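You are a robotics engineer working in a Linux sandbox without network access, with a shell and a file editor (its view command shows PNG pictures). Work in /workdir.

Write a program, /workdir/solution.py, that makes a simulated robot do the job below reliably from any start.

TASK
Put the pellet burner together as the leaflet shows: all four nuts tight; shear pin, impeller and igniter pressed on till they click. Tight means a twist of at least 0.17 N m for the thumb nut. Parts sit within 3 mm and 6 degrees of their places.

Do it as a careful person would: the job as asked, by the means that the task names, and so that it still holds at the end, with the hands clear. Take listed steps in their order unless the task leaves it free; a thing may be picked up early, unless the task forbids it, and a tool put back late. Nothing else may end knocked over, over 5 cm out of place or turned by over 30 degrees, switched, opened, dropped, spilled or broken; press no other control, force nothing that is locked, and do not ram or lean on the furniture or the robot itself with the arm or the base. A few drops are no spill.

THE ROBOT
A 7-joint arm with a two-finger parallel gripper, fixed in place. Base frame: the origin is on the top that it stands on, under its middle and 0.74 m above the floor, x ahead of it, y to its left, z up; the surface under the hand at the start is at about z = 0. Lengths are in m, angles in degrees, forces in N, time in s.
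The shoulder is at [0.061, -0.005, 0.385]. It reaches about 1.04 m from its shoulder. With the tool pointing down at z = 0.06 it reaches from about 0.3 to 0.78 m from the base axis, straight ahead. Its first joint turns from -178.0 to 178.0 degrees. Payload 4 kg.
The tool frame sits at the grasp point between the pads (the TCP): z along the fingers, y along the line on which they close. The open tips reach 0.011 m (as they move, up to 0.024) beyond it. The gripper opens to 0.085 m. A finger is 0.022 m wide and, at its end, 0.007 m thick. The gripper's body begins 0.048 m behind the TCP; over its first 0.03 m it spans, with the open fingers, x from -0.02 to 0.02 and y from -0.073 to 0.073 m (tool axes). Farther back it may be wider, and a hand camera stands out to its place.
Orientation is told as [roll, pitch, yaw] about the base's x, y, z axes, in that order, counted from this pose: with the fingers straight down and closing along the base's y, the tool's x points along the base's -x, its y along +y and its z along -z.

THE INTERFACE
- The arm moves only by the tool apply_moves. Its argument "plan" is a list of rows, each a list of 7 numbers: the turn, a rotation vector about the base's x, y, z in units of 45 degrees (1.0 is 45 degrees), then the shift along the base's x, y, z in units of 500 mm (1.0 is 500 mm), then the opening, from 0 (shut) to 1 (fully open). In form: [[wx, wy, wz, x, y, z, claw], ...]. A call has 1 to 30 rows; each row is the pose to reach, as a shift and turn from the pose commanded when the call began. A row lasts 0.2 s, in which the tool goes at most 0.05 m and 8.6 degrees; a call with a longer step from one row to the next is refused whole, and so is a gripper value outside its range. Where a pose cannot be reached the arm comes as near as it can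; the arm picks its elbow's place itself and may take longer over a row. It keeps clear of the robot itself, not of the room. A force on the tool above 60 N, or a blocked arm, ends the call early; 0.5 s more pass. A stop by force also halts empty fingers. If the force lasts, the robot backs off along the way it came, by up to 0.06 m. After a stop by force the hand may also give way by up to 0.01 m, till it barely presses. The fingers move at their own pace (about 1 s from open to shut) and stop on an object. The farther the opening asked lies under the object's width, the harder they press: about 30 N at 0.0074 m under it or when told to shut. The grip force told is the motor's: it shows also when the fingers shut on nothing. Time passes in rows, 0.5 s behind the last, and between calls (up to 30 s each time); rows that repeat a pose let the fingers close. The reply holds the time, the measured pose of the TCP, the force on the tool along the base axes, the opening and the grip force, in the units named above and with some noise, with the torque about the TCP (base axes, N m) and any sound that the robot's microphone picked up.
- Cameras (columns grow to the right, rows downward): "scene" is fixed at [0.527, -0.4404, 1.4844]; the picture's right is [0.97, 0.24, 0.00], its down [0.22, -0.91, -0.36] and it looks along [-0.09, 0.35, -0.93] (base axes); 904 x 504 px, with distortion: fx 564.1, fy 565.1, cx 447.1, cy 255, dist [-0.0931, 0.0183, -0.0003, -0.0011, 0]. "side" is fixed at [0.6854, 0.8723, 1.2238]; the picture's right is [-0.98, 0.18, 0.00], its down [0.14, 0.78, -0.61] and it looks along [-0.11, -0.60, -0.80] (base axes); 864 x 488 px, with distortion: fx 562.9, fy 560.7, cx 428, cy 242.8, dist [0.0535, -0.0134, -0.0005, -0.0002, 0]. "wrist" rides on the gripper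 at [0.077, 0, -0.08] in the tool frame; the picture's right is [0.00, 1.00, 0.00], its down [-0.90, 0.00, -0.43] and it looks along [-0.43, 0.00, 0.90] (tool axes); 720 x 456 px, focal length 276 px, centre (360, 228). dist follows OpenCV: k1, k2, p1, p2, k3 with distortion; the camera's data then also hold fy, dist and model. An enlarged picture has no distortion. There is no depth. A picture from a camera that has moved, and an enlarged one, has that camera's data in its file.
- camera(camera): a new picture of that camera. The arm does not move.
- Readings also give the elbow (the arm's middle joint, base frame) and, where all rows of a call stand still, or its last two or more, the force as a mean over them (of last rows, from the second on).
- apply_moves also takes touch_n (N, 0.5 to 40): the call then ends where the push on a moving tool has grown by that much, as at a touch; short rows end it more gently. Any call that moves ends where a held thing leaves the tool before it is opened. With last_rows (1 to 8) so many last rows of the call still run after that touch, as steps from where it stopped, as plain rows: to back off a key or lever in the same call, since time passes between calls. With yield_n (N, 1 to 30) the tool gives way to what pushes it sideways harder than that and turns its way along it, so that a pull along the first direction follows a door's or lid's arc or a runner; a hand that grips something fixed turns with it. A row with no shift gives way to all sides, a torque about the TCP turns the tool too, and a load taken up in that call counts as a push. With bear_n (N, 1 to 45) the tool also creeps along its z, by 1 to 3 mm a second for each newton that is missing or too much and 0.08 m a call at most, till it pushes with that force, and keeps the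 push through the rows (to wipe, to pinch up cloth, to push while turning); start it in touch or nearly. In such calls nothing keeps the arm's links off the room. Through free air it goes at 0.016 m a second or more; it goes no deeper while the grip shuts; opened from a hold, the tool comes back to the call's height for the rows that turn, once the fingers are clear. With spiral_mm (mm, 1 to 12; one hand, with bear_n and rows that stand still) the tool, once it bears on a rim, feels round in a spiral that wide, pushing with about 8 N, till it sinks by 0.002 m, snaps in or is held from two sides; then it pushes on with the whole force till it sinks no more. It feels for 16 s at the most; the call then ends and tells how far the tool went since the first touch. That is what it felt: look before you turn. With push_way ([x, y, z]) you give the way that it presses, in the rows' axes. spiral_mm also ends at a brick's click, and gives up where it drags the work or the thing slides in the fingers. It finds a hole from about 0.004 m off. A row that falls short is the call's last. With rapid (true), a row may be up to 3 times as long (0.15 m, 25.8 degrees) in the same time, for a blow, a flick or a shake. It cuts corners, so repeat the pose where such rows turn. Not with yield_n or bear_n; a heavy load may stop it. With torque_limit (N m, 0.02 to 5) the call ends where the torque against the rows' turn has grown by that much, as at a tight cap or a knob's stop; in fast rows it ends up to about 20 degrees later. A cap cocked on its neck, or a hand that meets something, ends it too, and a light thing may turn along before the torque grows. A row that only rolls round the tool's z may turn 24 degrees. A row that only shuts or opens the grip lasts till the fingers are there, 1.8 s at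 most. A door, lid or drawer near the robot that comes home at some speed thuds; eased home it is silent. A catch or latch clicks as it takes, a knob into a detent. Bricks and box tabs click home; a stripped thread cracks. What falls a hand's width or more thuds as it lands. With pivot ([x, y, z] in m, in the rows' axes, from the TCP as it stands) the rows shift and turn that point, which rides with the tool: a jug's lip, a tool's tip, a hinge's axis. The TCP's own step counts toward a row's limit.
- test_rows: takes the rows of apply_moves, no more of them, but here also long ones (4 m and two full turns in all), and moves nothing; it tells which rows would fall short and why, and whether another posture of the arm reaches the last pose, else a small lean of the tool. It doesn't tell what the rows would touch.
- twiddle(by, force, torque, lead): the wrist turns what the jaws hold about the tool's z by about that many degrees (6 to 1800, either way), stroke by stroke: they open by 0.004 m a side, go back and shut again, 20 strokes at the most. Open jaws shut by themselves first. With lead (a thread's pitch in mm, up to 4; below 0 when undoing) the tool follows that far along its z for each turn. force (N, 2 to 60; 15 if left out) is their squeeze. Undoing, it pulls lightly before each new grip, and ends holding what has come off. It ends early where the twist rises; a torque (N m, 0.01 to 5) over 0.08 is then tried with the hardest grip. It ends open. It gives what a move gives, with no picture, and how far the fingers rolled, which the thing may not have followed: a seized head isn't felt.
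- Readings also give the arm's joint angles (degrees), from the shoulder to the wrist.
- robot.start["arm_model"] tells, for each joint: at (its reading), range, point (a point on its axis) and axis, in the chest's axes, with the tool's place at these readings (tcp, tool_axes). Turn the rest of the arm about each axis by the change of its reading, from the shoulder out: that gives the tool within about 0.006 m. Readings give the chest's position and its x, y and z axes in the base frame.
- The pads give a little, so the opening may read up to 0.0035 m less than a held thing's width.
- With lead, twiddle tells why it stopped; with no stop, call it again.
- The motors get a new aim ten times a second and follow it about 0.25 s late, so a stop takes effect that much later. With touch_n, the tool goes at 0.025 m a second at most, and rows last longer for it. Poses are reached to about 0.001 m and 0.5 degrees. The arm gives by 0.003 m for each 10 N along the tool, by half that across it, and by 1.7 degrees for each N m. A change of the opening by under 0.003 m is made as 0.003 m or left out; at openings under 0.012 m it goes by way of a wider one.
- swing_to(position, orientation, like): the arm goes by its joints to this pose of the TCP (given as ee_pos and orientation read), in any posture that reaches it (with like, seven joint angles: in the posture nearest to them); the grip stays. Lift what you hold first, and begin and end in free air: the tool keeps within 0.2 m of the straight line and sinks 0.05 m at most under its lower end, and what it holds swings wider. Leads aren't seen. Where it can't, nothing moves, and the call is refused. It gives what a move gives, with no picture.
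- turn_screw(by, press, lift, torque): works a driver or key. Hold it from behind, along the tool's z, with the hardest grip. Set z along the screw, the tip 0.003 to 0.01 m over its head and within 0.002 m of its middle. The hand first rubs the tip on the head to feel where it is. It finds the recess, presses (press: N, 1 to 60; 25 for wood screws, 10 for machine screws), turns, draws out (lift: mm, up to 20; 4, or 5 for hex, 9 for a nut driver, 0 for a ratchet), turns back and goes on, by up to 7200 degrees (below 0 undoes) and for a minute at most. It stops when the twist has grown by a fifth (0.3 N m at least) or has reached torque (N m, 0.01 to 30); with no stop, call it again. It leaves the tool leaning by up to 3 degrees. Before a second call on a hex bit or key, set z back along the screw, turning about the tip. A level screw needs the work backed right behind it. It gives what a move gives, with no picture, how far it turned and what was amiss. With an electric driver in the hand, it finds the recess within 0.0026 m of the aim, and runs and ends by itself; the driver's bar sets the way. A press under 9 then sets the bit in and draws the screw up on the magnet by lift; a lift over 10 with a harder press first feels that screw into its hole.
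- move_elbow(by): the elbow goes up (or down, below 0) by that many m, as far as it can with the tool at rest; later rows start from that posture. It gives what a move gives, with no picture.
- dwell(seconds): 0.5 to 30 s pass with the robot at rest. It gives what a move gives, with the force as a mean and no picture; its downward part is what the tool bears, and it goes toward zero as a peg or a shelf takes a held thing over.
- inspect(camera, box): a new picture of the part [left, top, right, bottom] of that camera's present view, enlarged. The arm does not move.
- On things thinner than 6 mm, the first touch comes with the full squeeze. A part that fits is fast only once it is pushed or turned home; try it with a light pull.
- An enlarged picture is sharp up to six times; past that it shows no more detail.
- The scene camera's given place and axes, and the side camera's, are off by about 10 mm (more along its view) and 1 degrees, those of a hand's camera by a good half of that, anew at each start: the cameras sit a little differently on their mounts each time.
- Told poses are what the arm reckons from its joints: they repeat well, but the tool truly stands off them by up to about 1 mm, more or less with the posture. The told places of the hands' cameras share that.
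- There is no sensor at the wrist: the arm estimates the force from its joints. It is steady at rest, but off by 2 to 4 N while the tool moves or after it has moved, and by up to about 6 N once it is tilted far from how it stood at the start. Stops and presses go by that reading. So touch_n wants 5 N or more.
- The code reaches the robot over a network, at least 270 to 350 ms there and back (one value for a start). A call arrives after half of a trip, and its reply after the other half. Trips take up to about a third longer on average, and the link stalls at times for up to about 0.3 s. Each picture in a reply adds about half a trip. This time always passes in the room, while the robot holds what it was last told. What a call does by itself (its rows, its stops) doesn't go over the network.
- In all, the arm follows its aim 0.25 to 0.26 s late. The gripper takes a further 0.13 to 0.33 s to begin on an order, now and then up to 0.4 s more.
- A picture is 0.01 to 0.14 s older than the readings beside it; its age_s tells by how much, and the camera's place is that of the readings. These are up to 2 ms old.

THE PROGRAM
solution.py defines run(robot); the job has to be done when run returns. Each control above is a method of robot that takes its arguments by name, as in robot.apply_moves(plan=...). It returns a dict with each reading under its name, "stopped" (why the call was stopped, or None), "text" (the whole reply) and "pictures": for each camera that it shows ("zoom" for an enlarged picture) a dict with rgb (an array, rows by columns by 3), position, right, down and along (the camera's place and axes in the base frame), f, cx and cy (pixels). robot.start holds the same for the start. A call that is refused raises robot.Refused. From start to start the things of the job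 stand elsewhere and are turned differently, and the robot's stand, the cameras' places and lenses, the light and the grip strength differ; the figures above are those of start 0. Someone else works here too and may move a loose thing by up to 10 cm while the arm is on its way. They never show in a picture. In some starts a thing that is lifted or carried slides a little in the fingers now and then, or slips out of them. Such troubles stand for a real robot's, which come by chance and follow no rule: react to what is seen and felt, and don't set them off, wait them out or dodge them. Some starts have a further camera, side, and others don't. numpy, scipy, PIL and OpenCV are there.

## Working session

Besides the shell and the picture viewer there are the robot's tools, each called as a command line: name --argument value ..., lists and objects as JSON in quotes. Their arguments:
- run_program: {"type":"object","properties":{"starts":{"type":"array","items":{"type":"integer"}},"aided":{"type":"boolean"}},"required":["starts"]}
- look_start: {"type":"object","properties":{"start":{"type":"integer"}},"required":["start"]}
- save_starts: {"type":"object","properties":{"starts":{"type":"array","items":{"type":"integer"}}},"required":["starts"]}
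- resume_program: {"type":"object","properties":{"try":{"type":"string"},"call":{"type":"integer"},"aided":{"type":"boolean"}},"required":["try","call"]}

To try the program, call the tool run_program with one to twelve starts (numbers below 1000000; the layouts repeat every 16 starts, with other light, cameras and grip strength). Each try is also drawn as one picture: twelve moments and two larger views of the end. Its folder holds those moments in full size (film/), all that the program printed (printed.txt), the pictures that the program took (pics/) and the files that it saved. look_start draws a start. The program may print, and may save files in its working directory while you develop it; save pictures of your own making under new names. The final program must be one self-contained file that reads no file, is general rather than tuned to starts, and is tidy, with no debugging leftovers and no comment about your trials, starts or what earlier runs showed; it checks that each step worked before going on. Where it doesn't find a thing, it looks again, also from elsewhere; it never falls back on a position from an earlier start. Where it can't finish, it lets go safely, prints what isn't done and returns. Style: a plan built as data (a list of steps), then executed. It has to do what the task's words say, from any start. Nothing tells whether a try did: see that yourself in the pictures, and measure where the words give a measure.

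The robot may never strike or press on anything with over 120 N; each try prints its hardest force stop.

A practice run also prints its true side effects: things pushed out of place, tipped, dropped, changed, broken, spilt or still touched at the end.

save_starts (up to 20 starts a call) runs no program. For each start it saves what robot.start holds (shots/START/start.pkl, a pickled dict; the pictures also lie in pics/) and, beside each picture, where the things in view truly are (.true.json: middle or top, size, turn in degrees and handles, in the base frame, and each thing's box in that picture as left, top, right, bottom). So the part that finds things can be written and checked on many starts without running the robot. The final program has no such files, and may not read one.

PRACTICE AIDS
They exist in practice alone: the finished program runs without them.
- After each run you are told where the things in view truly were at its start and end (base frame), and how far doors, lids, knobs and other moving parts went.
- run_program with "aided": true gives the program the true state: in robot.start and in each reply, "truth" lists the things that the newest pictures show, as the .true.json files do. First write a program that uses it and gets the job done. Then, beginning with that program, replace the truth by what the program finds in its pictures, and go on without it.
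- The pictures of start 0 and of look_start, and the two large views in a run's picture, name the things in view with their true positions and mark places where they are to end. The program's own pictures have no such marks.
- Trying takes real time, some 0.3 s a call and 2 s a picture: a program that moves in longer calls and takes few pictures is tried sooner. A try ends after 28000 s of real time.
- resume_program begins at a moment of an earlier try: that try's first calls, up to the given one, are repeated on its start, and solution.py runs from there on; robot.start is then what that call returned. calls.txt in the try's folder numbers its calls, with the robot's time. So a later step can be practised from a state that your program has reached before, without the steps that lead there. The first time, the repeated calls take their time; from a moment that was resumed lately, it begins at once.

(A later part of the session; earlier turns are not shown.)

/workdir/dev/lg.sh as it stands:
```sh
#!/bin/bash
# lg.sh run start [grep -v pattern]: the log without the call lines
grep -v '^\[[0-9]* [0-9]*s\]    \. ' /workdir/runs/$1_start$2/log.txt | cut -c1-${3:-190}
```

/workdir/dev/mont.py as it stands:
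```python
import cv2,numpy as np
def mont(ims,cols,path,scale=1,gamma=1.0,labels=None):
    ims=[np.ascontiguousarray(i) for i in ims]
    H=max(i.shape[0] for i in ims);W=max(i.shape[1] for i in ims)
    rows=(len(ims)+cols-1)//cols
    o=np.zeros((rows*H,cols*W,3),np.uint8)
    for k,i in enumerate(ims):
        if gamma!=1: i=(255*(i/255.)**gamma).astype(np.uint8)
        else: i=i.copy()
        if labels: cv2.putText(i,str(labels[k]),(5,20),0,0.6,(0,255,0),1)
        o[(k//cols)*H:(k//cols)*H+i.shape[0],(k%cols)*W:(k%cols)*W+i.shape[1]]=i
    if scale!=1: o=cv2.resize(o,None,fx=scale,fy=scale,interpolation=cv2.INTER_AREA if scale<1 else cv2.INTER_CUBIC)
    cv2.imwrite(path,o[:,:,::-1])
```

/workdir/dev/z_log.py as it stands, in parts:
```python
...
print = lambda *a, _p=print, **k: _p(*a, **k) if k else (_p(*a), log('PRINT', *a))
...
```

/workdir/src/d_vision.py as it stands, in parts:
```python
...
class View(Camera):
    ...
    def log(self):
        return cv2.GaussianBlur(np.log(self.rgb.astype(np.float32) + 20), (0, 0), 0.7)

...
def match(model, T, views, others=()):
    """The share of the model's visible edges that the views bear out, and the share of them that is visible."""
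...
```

```bash
cd /workdir; grep -n '== impeller' runs/013_start0/log.txt; awk '/== impeller/{f=1} f' runs/013_start0/log.txt | cut -c1-260 | head -90
```

```text
309:[310 1399s] choose == impeller hold (-1.7 0.3 36.2 | [0. 5.] 170.0) w 16 cost 0.4 open 30 
[310 1399s] choose == impeller hold (-1.7 0.3 36.2 | [0. 5.] 170.0) w 16 cost 0.4 open 30 
[311 1402s]    . apply_moves 2  p [482.   87.  190.3] F [-0.  1.  1.] w 21.8 g 0 q [ 12  33   0 107   0  40  34]  
[312 1406s]    . swing_to   p [728.  238.1 189.8] F [-0. -1.  4.] w 21.8 g 0 q [20 63  1 40 -1 71  3]  
[313 1407s]    . apply_moves 2  p [729.3 238.6 132.9] F [-0.  1.  2.] w 21.8 g 0 q [20 67  0 43 -1 65  3]  
[314 1409s]    . apply_moves 1  p [728.2 237.2  96. ] F [ 1. -1.  1.] w 21.8 g 0 q [19 70  0 44 -1 62  4]  
[315 1411s]    . apply_moves 1  p [727.6 236.8  94.9] F [1. 0. 2.] w 29.4 g 0 q [19 70  0 44 -1 62  4]  mean force: [0.92, -0.45, 1.64]
[316 1411s] refit impeller 1.23 (735.8 240.5 0.6 | [ 0.  -0.1] 32.2) d[ 0.31 -0.47 -0.3 ] r[ 0.09  0.01 -0.36] vs-truth [-0.23  0.52  0.18] yaw 0 tilt 0 
[317 1412s]    . apply_moves 1  p [730.4 238.3  82.1] F [0. 1. 1.] w 29.4 g 0 q [20 71  1 44 -1 60  3]  
[318 1415s]    . apply_moves 10 {'touch_n': 6.0} p [734.2 239.1  36.7] F [2. 1. 1.] w 29.4 g 0 q [20 76  1 42 -1 58  3]  
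[319 1417s]    . apply_moves 1  p [734.2 239.2  37.2] F [2. 1. 2.] w 15.7 g 30 q [20 76  1 42 -1 58  3]  mean force: [1.47, 0.81, 1.43]
[320 1420s]    . apply_moves 11 {'touch_n': 16.0} p [733.7 239.4  90. ] F [ 1. -0.  1.] w 15.7 g 30 q [20 71  1 42 -1 62  3]  
[321 1420s] gauge d[ 0.13 -0.05  0.3 ] r[-0.13 -0.11  0.08] m [0.83 0.61] vs-truth [-0.66  0.32 -0.23] yaw 0 tilt 0 
[322 1422s]    . apply_moves 3  p [733.5 239.5 202. ] F [-0. -1.  3.] w 15.7 g 30 q [20 64  0 37  0 74  3]  
[323 1426s]    . swing_to   p [529.1 126.7 202. ] F [1. 1. 3.] w 15.7 g 30 q [ 15  34   0 100  -1  40   2]  
[324 1427s]    . apply_moves 1 {'touch_n': 9.0} p [529.1 126.5 177.7] F [-1.  0.  4.] w 15.7 g 30 q [ 15  36   0 102  -1  36   1]  
[325 1427s] gauge d[-0.09  0.    0.14] r[-0.12 -0.07 -0.04] m [0.79 0.6 ] vs-truth [-0.23  0.52 -0.19] yaw 0 tilt 0 
[326 1427s] sight_seat d[-0.4  -0.34 -0.39] r[ 0.    0.   -0.04] m [0.81 0.2 ] 
[327 1430s]    . apply_moves 1  p [528.6 125.1 172.5] F [-1.  0.  2.] w 15.7 g 30 q [ 15  37   0 103  -1  35   1]  
[328 1431s]    . apply_moves 1  p [528.4 126.4 172.4] F [-2.  0.  3.] w 15.7 g 30 q [ 15  37   0 103  -1  35   1]  
[329 1432s]    . apply_moves 1  p [528.4 126.3 172.4] F [-2.  0.  3.] w 15.7 g 30 q [ 15  37   0 103  -1  35   1]  
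[330 1433s]    . apply_moves 1  p [529.4 126.4 172.4] F [-2. -0.  2.] w 15.7 g 29 q [ 15  37   0 102  -1  35   1]  
[331 1435s]    . apply_moves 6 {'touch_n': 6.0} p [529.5 126.1 160.5] F [-1.  0.  3.] w 15.7 g 30 q [ 15  38   0 103  -1  33   1] STOP stopped in row 6: touch
[331 1435s] lower to -2.5 () -> 2.1 off [0.77 0.02] 
[332 1437s]    . apply_moves 7 {'touch_n': 14} p [529.5 126.2 160.4] F [-2.  0.  2.] w 15.7 g 30 q [ 15  38   0 103  -1  33   1] STOP stopped in row 7: touch
[332 1437s] lower to -7.8999999999999995 (14, 0.0015) -> 2.0 off [0.77 0.12] 
[333 1440s]    . apply_moves 9 {'touch_n': 24} p [529.2 126.4 159.2] F [-2.  0. -2.] w 15.7 g 30 q [ 15  39   0 103  -1  33   1] STOP heard: snap | stopped in row 9: touch
[333 1440s] lower to -11.399999999999999 (24, 0.0015) -> 0.8 off [0.34 0.29] 
[334 1441s]    . apply_moves 1  p [529.2 126.3 160.3] F [-1. -0.  3.] w 26.2 g 0 q [ 15  38   0 103  -1  33   1]  mean force: [-1.35, -0.14, 1.61]
[335 1442s]    . apply_moves 2  p [527.4 125.7 180.1] F [1. 0. 2.] w 26.2 g 0 q [ 15  36   0 103  -1  35   1]  
[336 1442s] sits impeller True 1.23 (-145.7 -11.4 62.5 | [ 0.2 -0. ] 160.3) d[0.65 0.16 0.23] r[ 0.09  0.01 -0.01] vs-truth [ 0.16  0.26 -0.26] yaw 0 tilt 0 
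[336 1442s] choose == pin hold (0.4 0.5 44.7 | [-0. -2.] -130.0) w 18 cost 0.2 open 32 cpu 8
[337 1452s]    . apply_moves 1  p [526.9 125.6 189.8] F [-0.  1.  1.] w 26.2 g 0 q [ 15  35   0 103  -1  37   1]  
[338 1455s]    . swing_to   p [ 409.6 -174.8  189.9] F [2. 3. 2.] w 26.2 g 0 q [-27  28   0 116  -1  34   3]  
[339 1458s]    . swing_to   p [ 167.1 -273.4  190. ] F [ 3. -0.  1.] w 26.2 g 0 q [-68  22   2 130  -2  30   5]  
[340 1458s]    . apply_moves 1  p [ 166.9 -272.7  176.1] F [ 1. -0.  2.] w 26.2 g 0 q [-67  24   2 131  -2  28   5]  
[341 1460s]    . apply_moves 1  p [ 167.3 -272.8  141. ] F [2. 1. 1.] w 26.2 g 0 q [-68  30   2 132  -2  20   6]  
[342 1461s]    . apply_moves 1  p [ 167.2 -272.6  141.4] F [2. 0. 1.] w 31.4 g 0 q [-68  30   2 133  -2  20   6]  mean force: [2.05, 0.55, 0.96]
[343 1461s] refit pin 1.30 (165.3 -270.6 37.2 | [0.1 0. ] -115.4) d[-1.13 -0.72  0.05] r[-0.13 -0.05  0.36] vs-truth [ 0.23  1.41 -1.57] yaw -0 tilt 0 
[344 1462s]    . apply_moves 1  p [ 166.1 -273.4  126.3] F [3. 1. 3.] w 31.4 g 0 q [-68  32   1 133  -2  16   6]  
[345 1465s]    . apply_moves 9 {'touch_n': 6.0} p [ 165.3 -271.4   81.6] F [-0.  1.  2.] w 31.4 g 0 q [-69  41   1 134  -3   7   6]  
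[346 1467s]    . apply_moves 1  p [ 165.2 -271.2   81.5] F [-0.  2.  2.] w 17.6 g 30 q [-69  41   1 134  -3   7   6]  mean force: [-0.33, 1.35, 1.75]
[347 1470s]    . apply_moves 11 {'touch_n': 16.0} p [ 165.1 -271.7  135. ] F [1. 0. 1.] w 17.6 g 30 q [-68  31   2 133  -2  18   6]  
[348 1470s] gauge d[-0.67 -0.02 -0.16] r[-0.01 -0.93 -0.02] m [0.68 0.7 ] vs-truth [ 0.07  1.55 -1.22] yaw 0 tilt 0 
[349 1472s]    . apply_moves 2  p [ 164.9 -270.9  209.7] F [1. 2. 0.] w 17.6 g 30 q [-67  18   3 129  -2  34   5]  
[350 1475s]    . swing_to   p [ 390.1 -172.8  210.4] F [-1.  1.  1.] w 17.6 g 30 q [-28  26  -1 116   1  40  17]  
[351 1478s]    . swing_to   p [497.  102.1 209.9] F [-1.  0.  1.] w 17.6 g 30 q [ 13  33  -1 101   1  47  31]  
[352 1479s]    . apply_moves 1  p [496.2 101.4 170.6] F [-0. -0.  0.] w 17.6 g 30 q [ 13  37  -1 103   1  41  31]  
[353 1481s]    . apply_moves 1 {'touch_n': 9.0} p [496.3 100.7 135.5] F [ 2. -1.  2.] w 17.6 g 29 q [ 13  41  -1 105   2  36  31]  
[354 1481s] gauge d[ 0.05 -0.06 -0.05] r[ 0.14 -0.3  -0.01] m [0.42 0.7 ] vs-truth [-0.29 -0.54 -1.47] yaw 0 tilt 1 
[355 1481s] sight_seat d[ 0.12 -0.07  0.22] r[0.   0.   0.16] m [0.75 0.17] 
[356 1483s]    . apply_moves 1  p [495.4 100.8 130.3] F [1. 0. 2.] w 17.6 g 30 q [ 13  41  -1 105   2  34  31]  
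[357 1484s]    . apply_moves 1  p [496.6 101.  130. ] F [2. 0. 2.] w 17.6 g 30 q [ 13  41  -1 105   2  34  31]  
[358 1486s]    . apply_moves 8 {'touch_n': 6.0} p [496.8 101.  116.9] F [ 1. -1.  3.] w 17.6 g 30 q [ 13  43  -1 105   2  32  31] STOP stopped in row 7: touch
[358 1486s] lower to -2.5 () -> 6.8 off [ 0.42 -0.16] 
[359 1489s]    . apply_moves 10 {'touch_n': 14} p [496.6 100.8 115.8] F [-3.  0.  7.] w 17.6 g 29 q [ 13  43  -1 105   2  32  31] STOP stopped in row 8: touch
[359 1489s] lower to -7.8999999999999995 (14, 0.0015) -> 5.7 off [ 0.16 -0.3 ] 
[360 1492s]    . apply_moves 12 {'touch_n': 24} p [498.  101.8 113. ] F [-2. -0.  8.] w 17.6 g 30 q [ 13  43  -1 105   2  32  30] STOP stopped in row 12: touch
[360 1492s] lower to -11.399999999999999 (24, 0.0015) -> 2.9 off [1.67 0.7 ] 
[361 1496s]    . apply_moves 12 {'touch_n': 34} p [498.3 102.  112.3] F [-1. -2.  9.] w 17.6 g 30 q [ 13  43  -1 106   2  31  30] STOP stopped in row 12: touch
[361 1496s] lower to -14.899999999999999 (34, 0.0015) -> 2.2 off [2.19 0.9 ] 
[361 1496s] PRINT pin: the pin does not click
[362 1499s]    . apply_moves 11 {'touch_n': 16.0} p [497.5 101.2 162.1] F [ 0. -1.  0.] w 17.6 g 30 q [ 12  38  -1 104   2  39  31]  
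[363 1500s]    . apply_moves 2  p [496.9 100.8 209.7] F [-1.  0.  2.] w 17.6 g 30 q [ 12  33  -2 102   2  46  31]  
[364 1502s]    . swing_to   p [444.1 346.8 208.8] F [1. 1. 2.] w 17.6 g 30 q [42 40 -1 87  1 54  3]  
[365 1504s]    . apply_moves 3  p [443.5 345.8 105. ] F [-1. -2.  3.] w 17.6 g 30 q [42 50 -1 91  1 40  3]  
[366 1505s]    . apply_moves 1  p [444.  345.9  70.2] F [ 0. -2.  2.] w 17.6 g 29 q [42 54 -1 91  1 36  3]  
[367 1508s]    . apply_moves 11 {'touch_n': 6.0} p [443.7 346.2  40.6] F [-1.  0.  4.] w 17.6 g 30 q [42 57 -1 91  2 33  2]  
[367 1508s] lower to -4 () -> -3.6 off [-0.05 -0.17] 
[368 1509s]    . apply_moves 1  p [443.8 346.3  39.6] F [0. 1. 2.] w 27.5 g 0 q [42 57 -1 91  2 33  2]  mean force: [-0.29, 0.91, 2.16]
[369 1511s]    . apply_moves 3  p [444.  346.4  84.8] F [ 1. -1. -0.] w 27.5 g 0 q [41 52 -1 91  2 38  2]  
[370 1511s] refit pin 0.02 (444.2 346.8 -3.6 | [-0.1 -0. ] -4.3) d[0. 0. 0.] r[-0. -0. -0.] vs-truth [-36.85 -34.19  -4.33] yaw -0 tilt 180 
[371 1512s]    . apply_moves 2  p [444.  345.9 131.3] F [-1.  2.  1.] w 27.5 g 0 q [41 47 -1 90  2 44  2]  
[372 1515s]    . swing_to   p [417.1 322.7 255.5] F [1. 1. 1.] w 27.5 g 0 q [ 41  21  -1 120   1  14  -1]  
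[373 1516s]    . apply_moves 1  p [417.3 321.8 254.3] F [1. 1. 2.] w 27.5 g 0 q [ 41  21  -1 120   1  14  -1]  
[377 1516s] look_round [444.15 346.81  11.67] 
[377 1516s] lay_aside  
[377 1516s] choose == pin hold (0.0 -0.0 5.6 | [180.   0.] -50.0) w 18 cost 0.0 open 32 cpu 5
[378 1526s]    . swing_to   p [480.5 380.2 131.5] F [-0.  1.  4.] w 27.5 g 0 q [42 52  0 80  0 49  4]  
[379 1527s]    . apply_moves 1  p [481.6 379.8 120.8] F [-1. -0.  2.] w 27.5 g 0 q [42 52  0 80  0 48  4]  
[380 1528s]    . apply_moves 1  p [481.1 379.8  84.7] F [ 1. -0.  2.] w 27.5 g 0 q [42 56  0 80  0 44  4]  
[381 1530s]    . apply_moves 1  p [481.2 379.9  84.9] F [ 1. -0.  2.] w 31.7 g 0 q [42 56  0 80  0 44  4]  mean force: [1.39, -0.51, 1.94]
[382 1530s] refit pin 1.10 (481.2 381.1 31.2 | [-179.6   -0. ] 175.6) d[-0.07  0.51  0.08] r[-0.42  0.18  0.2 ] vs-truth [ 0.11  0.01 -0.03] yaw -0 tilt 180 
[383 1531s]    . apply_moves 1  p [481.3 380.6  70.9] F [0. 1. 3.] w 31.7 g 0 q [42 58  0 79  0 44  4]  
[384 1534s]    . apply_moves 10 {'touch_n': 6.0} p [480.4 380.4  25.2] F [ 0. -1.  2.] w 31.7 g 0 q [42 62  0 79  0 40  4]  
[385 1536s]    . apply_moves 1  p [480.4 380.4  25.6] F [ 1. -1.  2.] w 17.6 g 30 q [42 62  0 79  0 40  4]  mean force: [0.52, -0.74, 1.75]
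[386 1539s]    . apply_moves 11 {'touch_n': 16.0} p [480.9 380.5  79.1] F [-0. -0.  2.] w 17.6 g 30 q [42 57  0 79  0 44  4]  
[387 1539s] gauge d[0.2  0.04 0.31] r[ 0.15 -1.45 -0.08] m [0.69 0.74] vs-truth [0.52 0.02 0.4 ] yaw -0 tilt 180 
[387 1539s] PRINT pin: the pin cannot be fitted as it is held
[388 1542s]    . apply_moves 11 {'touch_n': 16.0} p [480.7 380.7 132.3] F [-0. -2.  1.] w 17.6 g 30 q [42 52  0 78  0 50  3]  
[389 1546s]    . swing_to   p [421.8 367.9 130.1] F [2. 0. 3.] w 17.6 g 30 q [45 47  0 91  0 43  0]  
```

```bash
cd /workdir; dev/lg.sh 013 0 | grep -E 'sits|== (auger|motor)' ; echo; dev/lg.sh 013 6 | awk '/== auger/{f=1} f' | head -50; ls runs/013_start0; cat dev/lib.py
```

```text
[71 142s] sits fan True 1.17 (-20.2 60.7 -0.0 | [ 0.1 -0. ] 89.8) d[0.04 0.17 0.03] r[-0.01 -0.07 -0.19] vs-truth [-0.42  0.13 -0.2 ] yaw -0 tilt 0 
[94 182s] sits pot True 1.12 (112.1 -17.3 -45.2 | [ 0.1 -0.1] 179.7) d[ 0.34 -0.06 -0.15] r[ 0.13  0.01 -0.32] vs-truth [ 0.39  0.72 -0.28] yaw -0 tilt 0 
[116 218s] sits guard True 1.20 (-20.4 60.8 25.4 | [ 0.1 -0.2] 90.4) d[0.28 0.35 0.41] r[-0.12 -0.22  0.44] vs-truth [-0.15  0.04 -0.12] yaw 1 tilt 0 
[149 448s] sits nut True 1.19 (-45.2 36.5 33.1 | [ 0.  -0.1] -137.0) d[0.63 0.22 0.16] r[0.01 0.01 3.03] vs-truth [0.2  0.68 0.74] yaw 0 tilt 0 
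[180 667s] sits nut True 1.13 (4.2 85.6 33.1 | [0.3 0. ] -173.5) d[0.44 0.2  0.19] r[ 0.08  0.18 -3.49] vs-truth [0.07 0.27 1.05] yaw -0 tilt 0 
[209 887s] sits nut True 1.08 (111.7 45.4 3.4 | [-0.  -0.2] -124.7) d[0.71 0.07 0.48] r[ 0.18  0.   -4.66] vs-truth [0.75 1.04 1.05] yaw 0 tilt 0 
[242 1261s] sits nut True 1.22 (111.7 -79.4 3.4 | [-0.1 -0.1] -111.4) d[0.82 0.06 0.4 ] r[ 0.1  -0.03 -1.41] vs-truth [0.95 0.61 0.93] yaw -0 tilt 0 
[264 1301s] sits bearing True 1.12 (-63.8 -17.2 -0.2 | [-1.3 -0.3] 179.9) d[ 0.29 -0.17 -0.21] r[-0.79 -1.14 -0.1 ] vs-truth [-0.73  0.88 -0.47] yaw 0 tilt 0 
[264 1301s] choose == motor hold (0.0 0.0 40.2 | [0. 0.] -0.0) w 49 cost 0.0 open 63 
[285 1335s] sits motor True 1.14 (-145.7 -17.9 0.4 | [-0.2  0.7] 0.5) d[-0.19  0.33  0.35] r[ 0.55 -0.4   0.46] vs-truth [-0.5   0.05  0.08] yaw 1 tilt 0 
[285 1335s] choose == auger hold (19.0 0.0 20.7 | [0. 0.] -0.0) w 12 cost 0.0 open 26 cpu 18
[310 1399s] sits auger True 1.17 (-103.4 -17.9 18.5 | [0.1 0. ] 0.3) d[0.42 0.93 0.25] r[-0.1  -0.12  0.02] vs-truth [-0.13 -0.15  0.44] yaw 1 tilt 0 
[336 1442s] sits impeller True 1.23 (-145.7 -11.4 62.5 | [ 0.2 -0. ] 160.3) d[0.65 0.16 0.23] r[ 0.09  0.01 -0.01] vs-truth [ 0.16  0.26 -0.26] yaw 0 tilt 0 

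[346 1365s] choose == auger hold (95.0 0.0 31.0 | [0. 0.] -68.0) w 26 cost 1.0 open 40 cpu 10
[352 1384s] refit auger 1.47 (452.2 475.7 21.1 | [-0.8  0.1] -93.0) d[-0.34  1.41  3.57] r[0.3  0.79 0.15] vs-truth [-0.99  0.43  1.04] yaw 0 tilt 0 
[357 1394s] gauge d[0.19 0.05 0.81] r[-0.15  0.22  0.35] m [0.71 0.77] vs-truth [-1.02  0.23  1.08] yaw 0 tilt 0 
[362 1402s] gauge d[-0.03  0.03 -0.08] r[-0.32  1.03  0.02] m [0.65 0.77] vs-truth [-1.32 -0.11  0.78] yaw 0 tilt 1 
[363 1402s] sight_seat d[0.43 1.09 0.3 ] r[0.  0.  0.4] m [0.82 0.32] 
[365 1407s] lower to -2.5 () -> 1.2 off [0.31 0.75] 
[368 1409s] sits auger True 1.41 (-104.0 -16.2 19.0 | [ 1. -0.] 0.3) d[0.41 0.46 0.89] r[-0.06 -1.13 -0.19] vs-truth [-0.87  0.44  1.38] yaw 0 tilt 0 
[368 1409s] choose == impeller hold (0.0 0.0 35.4 | [0. 0.] -130.0) w 16 cost 0.0 open 30 
[374 1420s] refit impeller 1.21 (102.5 650.8 0.2 | [-0.  -0.2] 39.7) d[-0.59 -0.49 -0.13] r[-0.09  0.22  0.22] vs-truth [-1.53 -0.19 -0.2 ] yaw -0 tilt 0 
[379 1428s] gauge d[-0.24 -0.33 -0.26] r[ 0.1  -0.03 -0.06] m [0.86 0.58] vs-truth [-2.24 -0.6  -0.26] yaw -0 tilt 0 
[384 1437s] gauge d[ 0.09  0.04 -0.1 ] r[-0.13  0.11 -0.04] m [0.86 0.58] vs-truth [-1.88 -0.65 -0.8 ] yaw 0 tilt 0 
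[385 1437s] sight_seat d[-0.32 -1.04 -0.58] r[ 0.    0.   -0.44] m [0.81 0.2 ] 
[390 1445s] lower to -2.5 () -> 2.0 off [-0.08  0.6 ] 
[391 1447s] lower to -7.8999999999999995 (14, 0.0015) -> 2.0 off [-0.18  0.5 ] 
[392 1450s] lower to -11.399999999999999 (24, 0.0015) -> 0.7 off [-0.41 -0.25] 
[395 1453s] sits impeller True 1.25 (-145.4 -11.6 62.9 | [0.1 0.1] 100.1) d[-0.37 -0.38  0.64] r[ 0.07 -0.02  0.11] vs-truth [-1.6  -0.02  0.15] yaw 0 tilt 0 
[395 1453s] choose == pin hold (-0.0 -4.7 46.1 | [ -0. -12.] -90.0) w 18 cost 1.0 open 32 cpu 9
[401 1471s] refit pin 1.29 (290.8 18.8 36.9 | [0.3 0.2] -84.0) d[-0.48 -0.65  0.24] r[-0.05 -0.14 -0.44] vs-truth [-2.24  0.75 -1.84] yaw 0 tilt 0 
[406 1480s] gauge d[-0.22 -0.36 -0.27] r[ 0.16 -0.11 -0.21] m [0.65 0.75] vs-truth [-1.89 -0.03 -0.36] yaw 0 tilt 0 
[411 1490s] gauge d[ 0.06  0.07 -0.1 ] r[0.03 0.16 0.02] m [0.37 0.75] vs-truth [-1.93 -1.15 -0.97] yaw 0 tilt 1 
[412 1490s] sight_seat d[-0.24 -0.56  0.36] r[ 0.    0.   -0.18] m [0.81 0.2 ] 
[414 1494s] lower to -2.5 () -> 10.6 off [-0.93 -1.  ] 
[417 1497s] gauge d[ 0.06 -0.03 -0.14] r[ 0.11 -0.09 -0.03] m [0.57 0.75] vs-truth [-1.56 -0.34 -0.89] yaw 0 tilt 2 
[418 1497s] sight_seat d[-0.5  -0.3   0.11] r[0.   0.   0.44] m [0.85 0.18] 
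[423 1505s] lower to -2.5 () -> 6.6 off [0.05 0.16] 
[424 1507s] lower to -7.8999999999999995 (14, 0.0015) -> 5.5 off [ 0.13 -0.16] 
[425 1510s] lower to -11.399999999999999 (24, 0.0015) -> 5.2 off [0.36 0.91] 
[426 1514s] lower to -14.899999999999999 (34, 0.0015) -> -1.0 off [1.05 0.61] 
[426 1514s] PRINT pin: the pin does not click
[432 1526s] lower to -4 () -> -3.4 off [-0.33 -0.37] 
[435 1529s] refit pin 0.02 (68.0 469.5 -3.4 | [-0.1  0.1] -19.0) d[0. 0. 0.] r[-0.  0. -0.] vs-truth [-13.01 -42.51  -4.13] yaw 0 tilt 180 
[442 1538s] look_round [ 67.99 469.49  11.87] 
[442 1538s] lay_aside  
[442 1538s] choose == pin hold (-0.0 -0.0 5.7 | [-180.   -0.] -90.0) w 18 cost 0.0 open 32 cpu 5
[447 1554s] refit pin 1.11 (79.2 512.3 31.2 | [-179.6    0. ] -178.4) d[ 0.13 -0.31  0.18] r[-0.39 -0.1   1.43] vs-truth [-1.8   0.15 -0.01] yaw -0 tilt 180 
[452 1563s] gauge d[ 0.42 -0.2   0.  ] r[ 0.1  -1.64  0.01] m [0.76 0.74] vs-truth [-1.78 -0.92  0.07] yaw -0 tilt 180 
[452 1563s] PRINT pin: the pin cannot be fitted as it is held
[458 1577s] lower to -4 () -> 0.7 off [ 0.01 -0.15] 
[461 1580s] refit pin 1.11 (67.6 470.6 31.4 | [-179.7    0. ] -148.3) d[-0.75  0.84  0.22] r[-0.26 -0.22  1.53] vs-truth [-1.32 -0.45  0.16] yaw -0 tilt 180 
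[461 1580s] lay_aside  
[461 1580s] choose == pin hold (-1.4 -1.7 3.8 | [174.  -0.] -40.0) w 18 cost 1.2 open 33 cpu 4
[467 1593s] refit pin 1.07 (67.6 470.6 31.6 | [-179.6   -0. ] -147.3) d[0.03 0.01 0.16] r[-0.27  0.29  0.93] vs-truth [-1.37 -0.51  0.33] yaw -0 tilt 180 
[472 1602s] gauge d[ 0.36 -1.44  0.77] r[-3.02 -2.13  0.04] m [0.79 0.75] vs-truth [-1.14 -0.58  0.9 ] yaw -0 tilt 178 
[472 1602s] PRINT pin: the pin cannot be fitted as it is held
[475 1611s] lower to -4 () -> 0.3 off [-0.19 -0.27] 
[478 1614s] refit pin 1.10 (68.3 470.4 31.0 | [-179.7   -0. ] -150.8) d[0.13 0.78 0.21] r[-0.41  0.11 -0.96] vs-truth [-1.76 -0.69 -0.23] yaw 0 tilt 180 
[478 1614s] lay_aside  
[478 1614s] choose == pin hold (-1.4 -1.7 3.6 | [174.  -0.] -40.0) w 18 cost 1.2 open 33 cpu 4
[481 1621s] refit pin 0.49 (68.3 470.4 31.0 | [-179.7   -0. ] -150.8) d[0. 0. 0.] r[-0.  0. -0.] vs-truth [-1.76 -0.69 -0.23] yaw 0 tilt 180 
[491 1636s] refit pin 0.43 (56.1 489.3 2.2 | [ 0.1 70.7] -57.9) d[0. 0. 0.] r[0. 0. 0.] vs-truth [-6.32  6.13 -8.78] yaw 0 tilt 180 
calls.txt
film
film.png
log.txt
pics
printed.txt
solution.py
import pickle,sys,glob,time,json,os
for f in sorted(glob.glob('/workdir/src/[a-y]_*.py')): exec(compile(open(f).read(),f,'exec'))
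from mont import mont
np.set_printoptions(precision=3,suppress=True,linewidth=170)
def draw(view,items,gamma=0.75,others=()):
    im=(255*(view.rgb/255.)**gamma).astype(np.uint8)
    for k,(model,T) in enumerate(items):
        pts,_=outline(model,T,view,3*view.pixel(apply(T,model.middle)),others)
        for u in view.project(apply(T,pts)): im[int(u[1]),int(u[0])]=[(0,255,0),(255,0,255),(255,255,0)][k%3]
    return im
def show(T): return f"({T[0,3]*1e3:.2f} {T[1,3]*1e3:.2f} {T[2,3]*1e3:.2f} | {np.round(turn_of(pose(yaw=-yaw_of(T))@T)[:2],2)} yaw {yaw_of(T):.2f})"
import re
def loadpic(png):
    d=json.load(open(png[:-4]+'.json')); d['rgb']=cv2.imread(png)[:,:,::-1].copy(); return d
def runpics(folder):
    return [(os.path.basename(p)[:-4],loadpic(p)) for p in sorted(glob.glob(folder+'/pics/*.png')) if not os.path.basename(p).startswith('000')]
def surveydir(k): return sorted(glob.glob(f'/workdir/runs/00[678]_start{k}'))[-1]
def truth(k):
    out=[]
    for f in sorted(glob.glob(f'/workdir/shots/{k}/pics/*.true.json')):
        for t in json.load(open(f))['things']:
            if not any(o['name']==t['name'] and o['centre']==t['centre'] for o in out): out.append(t)
    return out
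def mosaics(k):
    """survey views emulated as 2x mosaics"""
    cal=pickle.load(open('/workdir/dev/cal.pkl','rb')); P=[p for n,p in runpics(surveydir(k))]; out=[]
    for s in range(4):
        full=dict(P[5*s]); im=cv2.resize(full['rgb'],None,fx=2,fy=2,interpolation=cv2.INTER_CUBIC)
        for t in P[5*s+1:5*s+5]:
            z=2*full['f']/t['f']; A=np.array([[z,0,2*full['cx']-z*t['cx']+0.5*z-0.5],[0,z,2*full['cy']-z*t['cy']+0.5*z-0.5]])
            w=cv2.warpAffine(t['rgb'],A,(1440,912),flags=cv2.INTER_LINEAR); m=cv2.warpAffine(np.full((456,720),255,np.uint8),A,(1440,912))>254
            im[m]=w[m]
        full.update(rgb=im,f=2*full['f'],cx=2*full['cx'],cy=2*full['cy']); out.append(View(full,cal[k][1],0.085))
    return cal[k][0],out
def runmount(run):
    l=[x for x in open(f'/workdir/runs/{run}/log.txt') if 'set_up' in x][0]
    m=re.findall(r'\[([^\]]*)\]',l.split('mount')[1]); c=re.search(r'\((\S+) (\S+) \S+ \| \[.*?\] (\S+)\)',l).groups()
    return pose(np.array(m[0].split(),float)*MM,turn(np.array(m[1].split(),float))),pose([float(c[0])*MM,float(c[1])*MM,0.06],yaw=float(c[2]))
```

```bash
cd /workdir; python - <<'E'
import json,glob
f=sorted(glob.glob('shots/0/pics/*.true.json'))
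d=json.load(open(f[0])); print(d.keys())
for t in d['things']:
    if t['name'] in ('shear pin','auger','auger motor','igniter rod','cooling impeller'): print(t)
print({k:v for k,v in d.items() if k!='things'})
E
ls runs/013_start0/pics | tail -150 | grep png | tr '\n' ' '; cat /tmp/v.py; grep -n -E 'inspect|camera' runs/013_start0/calls.txt | awk '{print NR": "$0}' | sed -n '108,135p' | cut -c1-120
```

```text
dict_keys(['time_s', 'things'])
{'name': 'auger motor', 'centre': [0.64, 0.185, 0.037], 'size': [0.078, 0.092, 0.074], 'yaw': -135.0, 'tilt': 0, 'foot_top_z': [0.0, 0.074], 'box': [528, 232, 562, 266]}
{'name': 'auger', 'centre': [0.547, -0.092, 0.02], 'size': [0.187, 0.028, 0.028], 'yaw': 50.0, 'tilt': 0, 'foot_top_z': [0.006, 0.034], 'box': [458, 314, 517, 357]}
{'name': 'igniter rod', 'centre': [0.183, -0.236, 0.046], 'size': [0.017, 0.017, 0.076], 'yaw': -116.0, 'tilt': 0, 'foot_top_z': [0.008, 0.084], 'box': [332, 345, 340, 353]}
{'name': 'cooling impeller', 'centre': [0.736, 0.24, 0.011], 'size': [0.052, 0.051, 0.022], 'yaw': 152.0, 'tilt': 0, 'foot_top_z': [0.0, 0.022], 'box': [569, 232, 587, 250]}
{'name': 'shear pin', 'centre': [0.165, -0.272, 0.054], 'size': [0.018, 0.018, 0.031], 'yaw': -116.0, 'tilt': 0, 'foot_top_z': [0.038, 0.069], 'box': [322, 357, 330, 365]}
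{'time_s': 0.0}
081_wrist.png 087_zoom.png 093_zoom.png 099_zoom.png 104_zoom.png 105_wrist.png 114_zoom.png 121_zoom.png 127_zoom.png 131_zoom.png 132_wrist.png 139_zoom.png 147_zoom.png 153_zoom.png 158_zoom.png 159_wrist.png 178_zoom.png 184_zoom.png 189_zoom.png 194_zoom.png 195_wrist.png 213_zoom.png 219_zoom.png 224_zoom.png 229_zoom.png 230_wrist.png 245_zoom.png 252_zoom.png 257_zoom.png 261_zoom.png 262_wrist.png 284_zoom.png 290_zoom.png 295_zoom.png 300_zoom.png 301_wrist.png 306_zoom.png 312_zoom.png 317_zoom.png 322_zoom.png 323_wrist.png 328_zoom.png 334_zoom.png 339_zoom.png 344_zoom.png 345_wrist.png 354_zoom.png 360_zoom.png 365_zoom.png 369_zoom.png 370_wrist.png 380_zoom.png 387_zoom.png 392_zoom.png 399_zoom.png 400_wrist.png 415_zoom.png 419_zoom.png 420_zoom.png 421_zoom.png 422_zoom.png 427_zoom.png 432_zoom.png 441_zoom.png 444_zoom.png 449_zoom.png 457_zoom.png 460_zoom.png 465_zoom.png 471_zoom.png 474_zoom.png 479_zoom.png 486_zoom.png 489_zoom.png 494_zoom.png import sys; sys.path.insert(0,'/workdir/dev')
from lib import *
ims=[cv2.imread(f'/workdir/runs/{p}.png')[:,:,::-1] for p in sys.argv[2:]]
mont(ims,2,'/tmp/m.png',float(sys.argv[1]),0.7)
```

```bash
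cd /workdir; python /tmp/v.py 1.0 013_start0/pics/360_zoom 013_start0/pics/369_zoom 013_start0/pics/387_zoom 013_start0/pics/399_zoom
```

```text
(no output)
```

View /tmp/m.png

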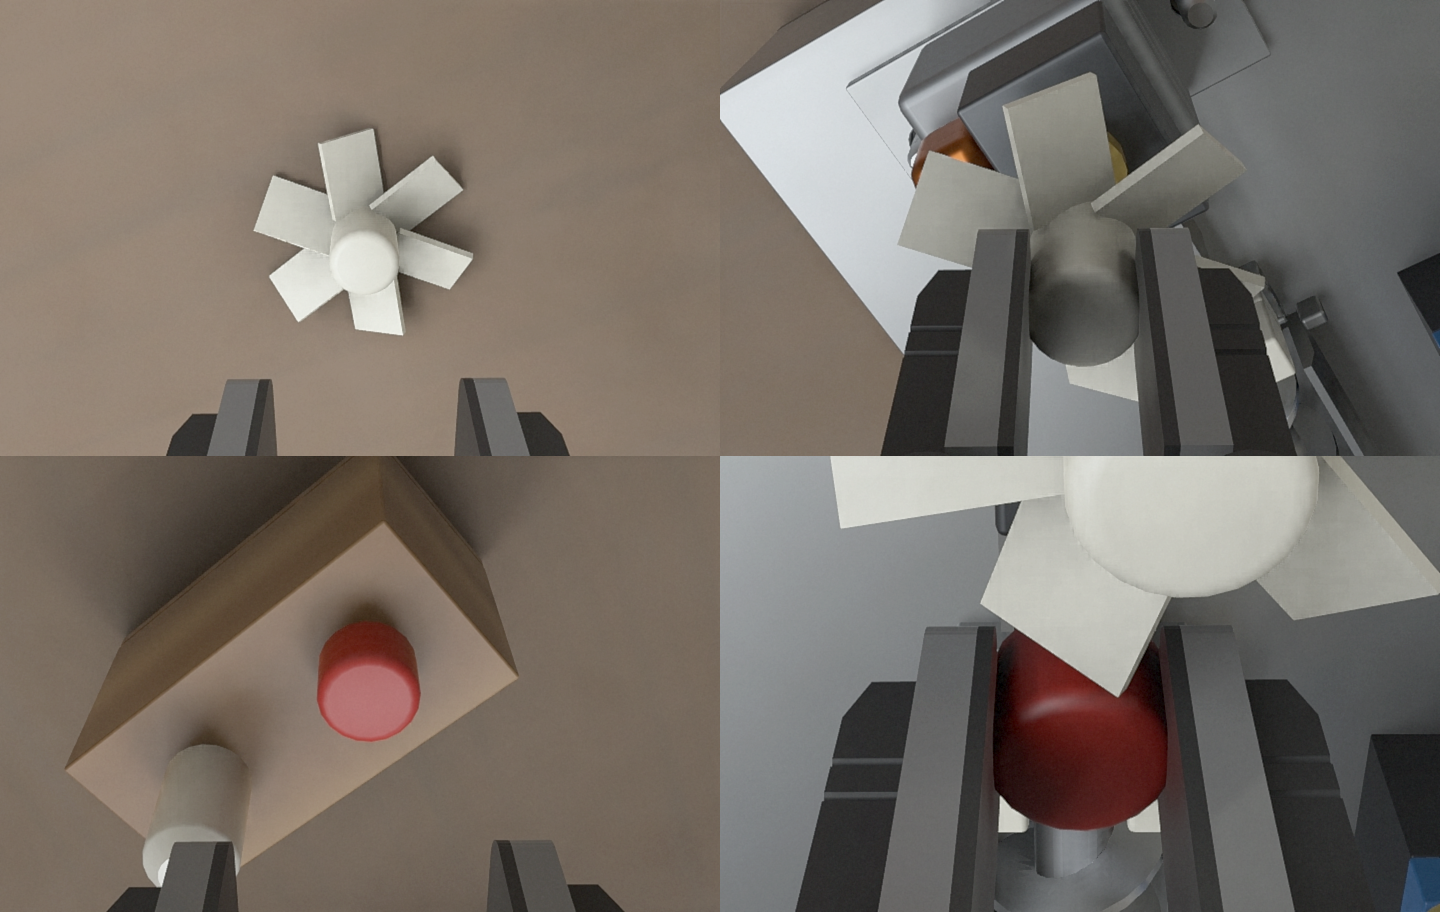

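```bash
cd /workdir; python /tmp/v.py 1.0 013_start0/pics/312_zoom 013_start0/pics/328_zoom 013_start0/pics/344_zoom 013_start0/pics/354_zoom
```

```text
(no output)
```

View /tmp/m.png

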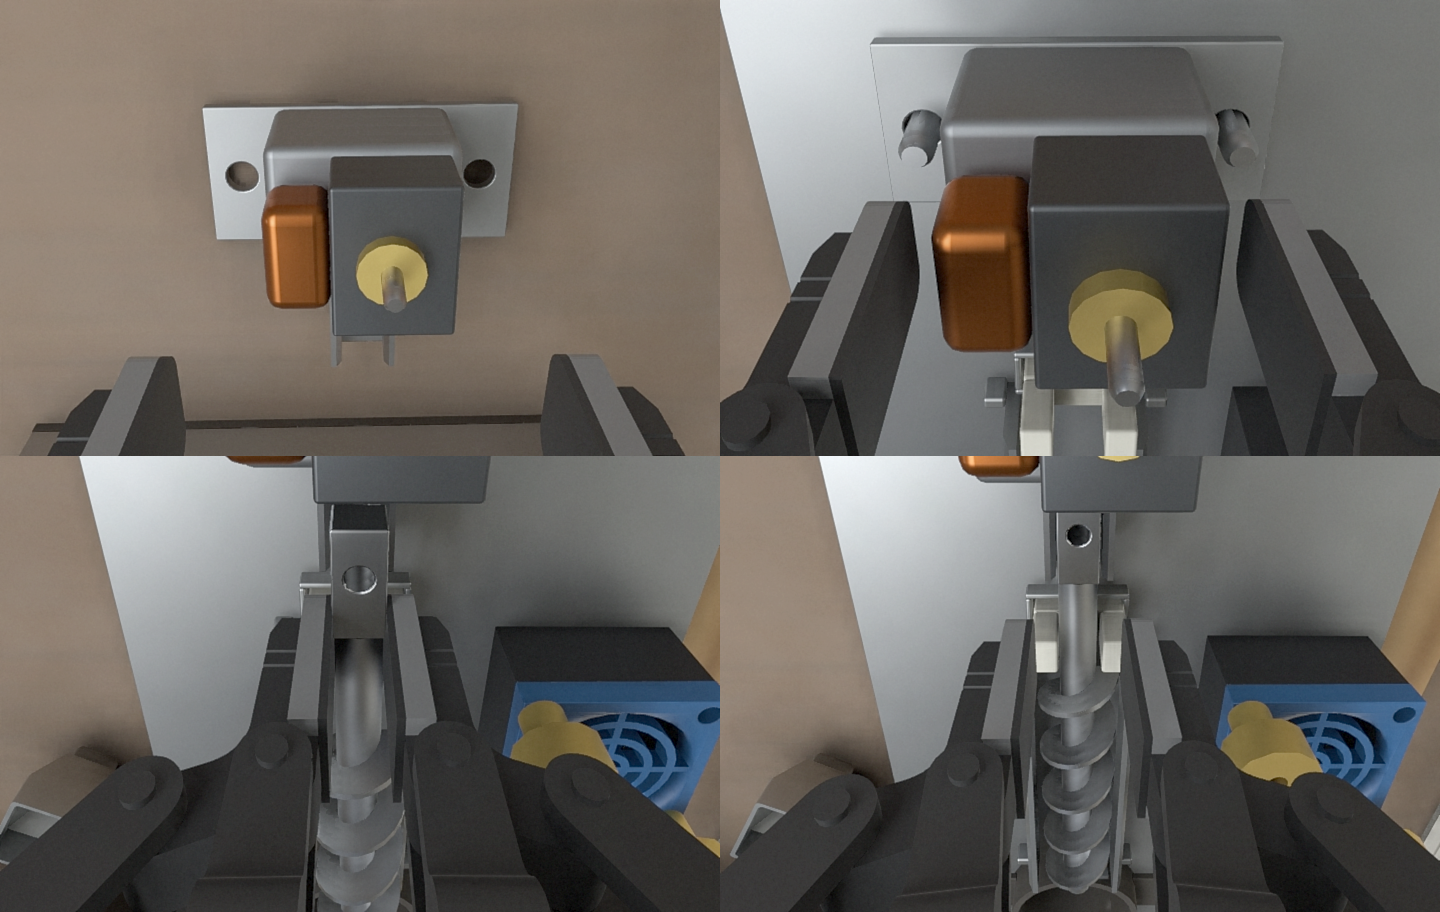

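```bash
cd /workdir; for r in runs/01[0-3]_start*; do grep -H '== motor' $r/log.txt | cut -c1-130; done; head -c 600 runs/013_start0/calls.txt; grep -n 'inspect' runs/013_start0/calls.txt | sed -n '1,3p'
```

```text
runs/010_start1/log.txt:[220 1041s] choose == motor hold (-2.8 0.0 42.0 | [  0. -12.] -0.0) w 49 cost 1.0 open 63 
runs/011_start0/log.txt:[140 249s] choose == motor hold (0.0 0.0 40.2 | [0. 0.] -0.0) w 49 cost 0.0 open 63 
runs/011_start1/log.txt:[142 260s] choose == motor hold (-2.8 0.0 42.0 | [  0. -12.] -0.0) w 49 cost 1.0 open 63 
runs/011_start10/log.txt:[262 492s] choose == motor hold (0.0 3.7 49.6 | [ 0. 12.] 90.0) w 43 cost 1.5 open 57 
runs/011_start4/log.txt:[159 303s] choose == motor hold (0.0 2.4 49.1 | [-0. -8.] -90.0) w 43 cost 1.2 open 57 
runs/011_start8/log.txt:[205 355s] choose == motor hold (0.0 1.0 50.0 | [ -0. -16.] -90.0) w 43 cost 1.8 open 57 
runs/012_start0/log.txt:[92 174s] choose == motor hold (0.0 0.0 40.2 | [0. 0.] -0.0) w 49 cost 0.0 open 63 
runs/012_start1/log.txt:[102 200s] choose == motor hold (-2.8 0.0 42.0 | [  0. -12.] -0.0) w 49 cost 1.0 open 63 
runs/012_start2/log.txt:[110 216s] choose == motor hold (6.5 -0.0 42.9 | [  0. -25.] 180.0) w 49 cost 2.1 open 63 
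runs/012_start2/log.txt:[129 246s] choose == motor hold (6.5 -0.0 42.9 | [  0. -25.] 180.0) w 49 cost 2.1 open 63 
runs/012_start4/log.txt:[96 185s] choose == motor hold (0.0 2.4 49.1 | [-0. -8.] -90.0) w 43 cost 1.2 open 57 
runs/012_start6/log.txt:[105 198s] choose == motor hold (0.0 0.0 40.2 | [0. 0.] -0.0) w 49 cost 0.0 open 63 
runs/013_start0/log.txt:[264 1301s] choose == motor hold (0.0 0.0 40.2 | [0. 0.] -0.0) w 49 cost 0.0 open 63 
runs/013_start4/log.txt:[276 1219s] choose == motor hold (0.0 2.4 49.1 | [-0. -8.] -90.0) w 43 cost 1.2 open 57 
runs/013_start6/log.txt:[322 1326s] choose == motor hold (0.0 0.0 40.2 | [0. 0.] -0.0) w 49 cost 0.0 open 63 
1 8.0 s swing_to
2 9.0 s apply_moves
3 9.3 s camera
4 18.4 s swing_to
5 19.4 s apply_moves
6 19.7 s camera
7 26.0 s swing_to
8 26.9 s apply_moves
9 27.2 s camera
10 33.5 s swing_to
11 34.5 s apply_moves
12 34.8 s camera
13 38.8 s swing_to
14 42.3 s swing_to
15 43.3 s apply_moves
16 43.6 s inspect
17 44.0 s inspect
18 44.5 s inspect
19 44.9 s inspect
20 47.7 s swing_to
21 48.7 s apply_moves
22 49.0 s inspect
23 49.5 s inspect
24 49.9 s inspect
25 50.3 s inspect
26 53.2 s swing_to
27 55.7 s swing_to
28 56.7 s apply_moves
29 57.0 s inspect
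30 57.5 s inspect
31 57.9 s inspect
32 58.3 s inspect
33 16:16 43.6 s inspect
17:17 44.0 s inspect
18:18 44.5 s inspect
```

```bash
cd /workdir; cat > /tmp/near.py <<'E'
import sys,re,glob,os
# near.py run pattern k : picture names of the k-th picture calls after the log line with the pattern
run,pat=sys.argv[1:3]
L=open(f'/workdir/runs/{run}/log.txt').read().split('\n')
n=[int(re.match(r'\[(\d+)',l).group(1)) for l in L if pat in l][int(sys.argv[3]) if len(sys.argv)>3 else 0]
print(n)
calls=[l.split() for l in open(f'/workdir/runs/{run}/calls.txt')]
pc=[int(c[0]) for c in calls if c[3] in('inspect','camera')]
pics=[os.path.basename(p)[:-4] for p in sorted(glob.glob(f'/workdir/runs/{run}/pics/*.png'),key=lambda p:int(os.path.basename(p).split('_')[0])) if not os.path.basename(p).startswith('000')]
print(len(pc),len(pics),[(c,p) for c,p in zip(pc,pics) if c>=n][:10])
E
python /tmp/near.py 012_start2 '== motor' 1; python /tmp/near.py 013_start4 '== motor'; python /tmp/near.py 011_start8 '== motor'
```

```text
129
70 70 [(129, '154_zoom'), (133, '159_zoom'), (138, '164_zoom'), (144, '171_zoom'), (145, '172_wrist'), (153, '181_zoom'), (159, '188_zoom'), (164, '193_zoom'), (169, '199_zoom'), (170, '200_wrist')]
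276
97 97 [(276, '319_zoom'), (282, '326_zoom'), (287, '331_zoom'), (291, '335_zoom'), (292, '336_wrist'), (298, '342_zoom'), (304, '348_zoom'), (309, '353_zoom'), (318, '363_zoom'), (321, '366_zoom')]
205
77 77 [(210, '244_zoom'), (217, '252_zoom'), (218, '253_wrist'), (226, '262_zoom'), (231, '268_zoom'), (236, '274_zoom'), (239, '278_zoom'), (248, '287_zoom'), (249, '288_zoom'), (250, '289_zoom')]
```

```bash
cd /workdir; python /tmp/v.py 1.0 012_start2/pics/159_zoom 012_start2/pics/181_zoom 013_start4/pics/326_zoom 013_start4/pics/342_zoom
```

```text
(no output)
```

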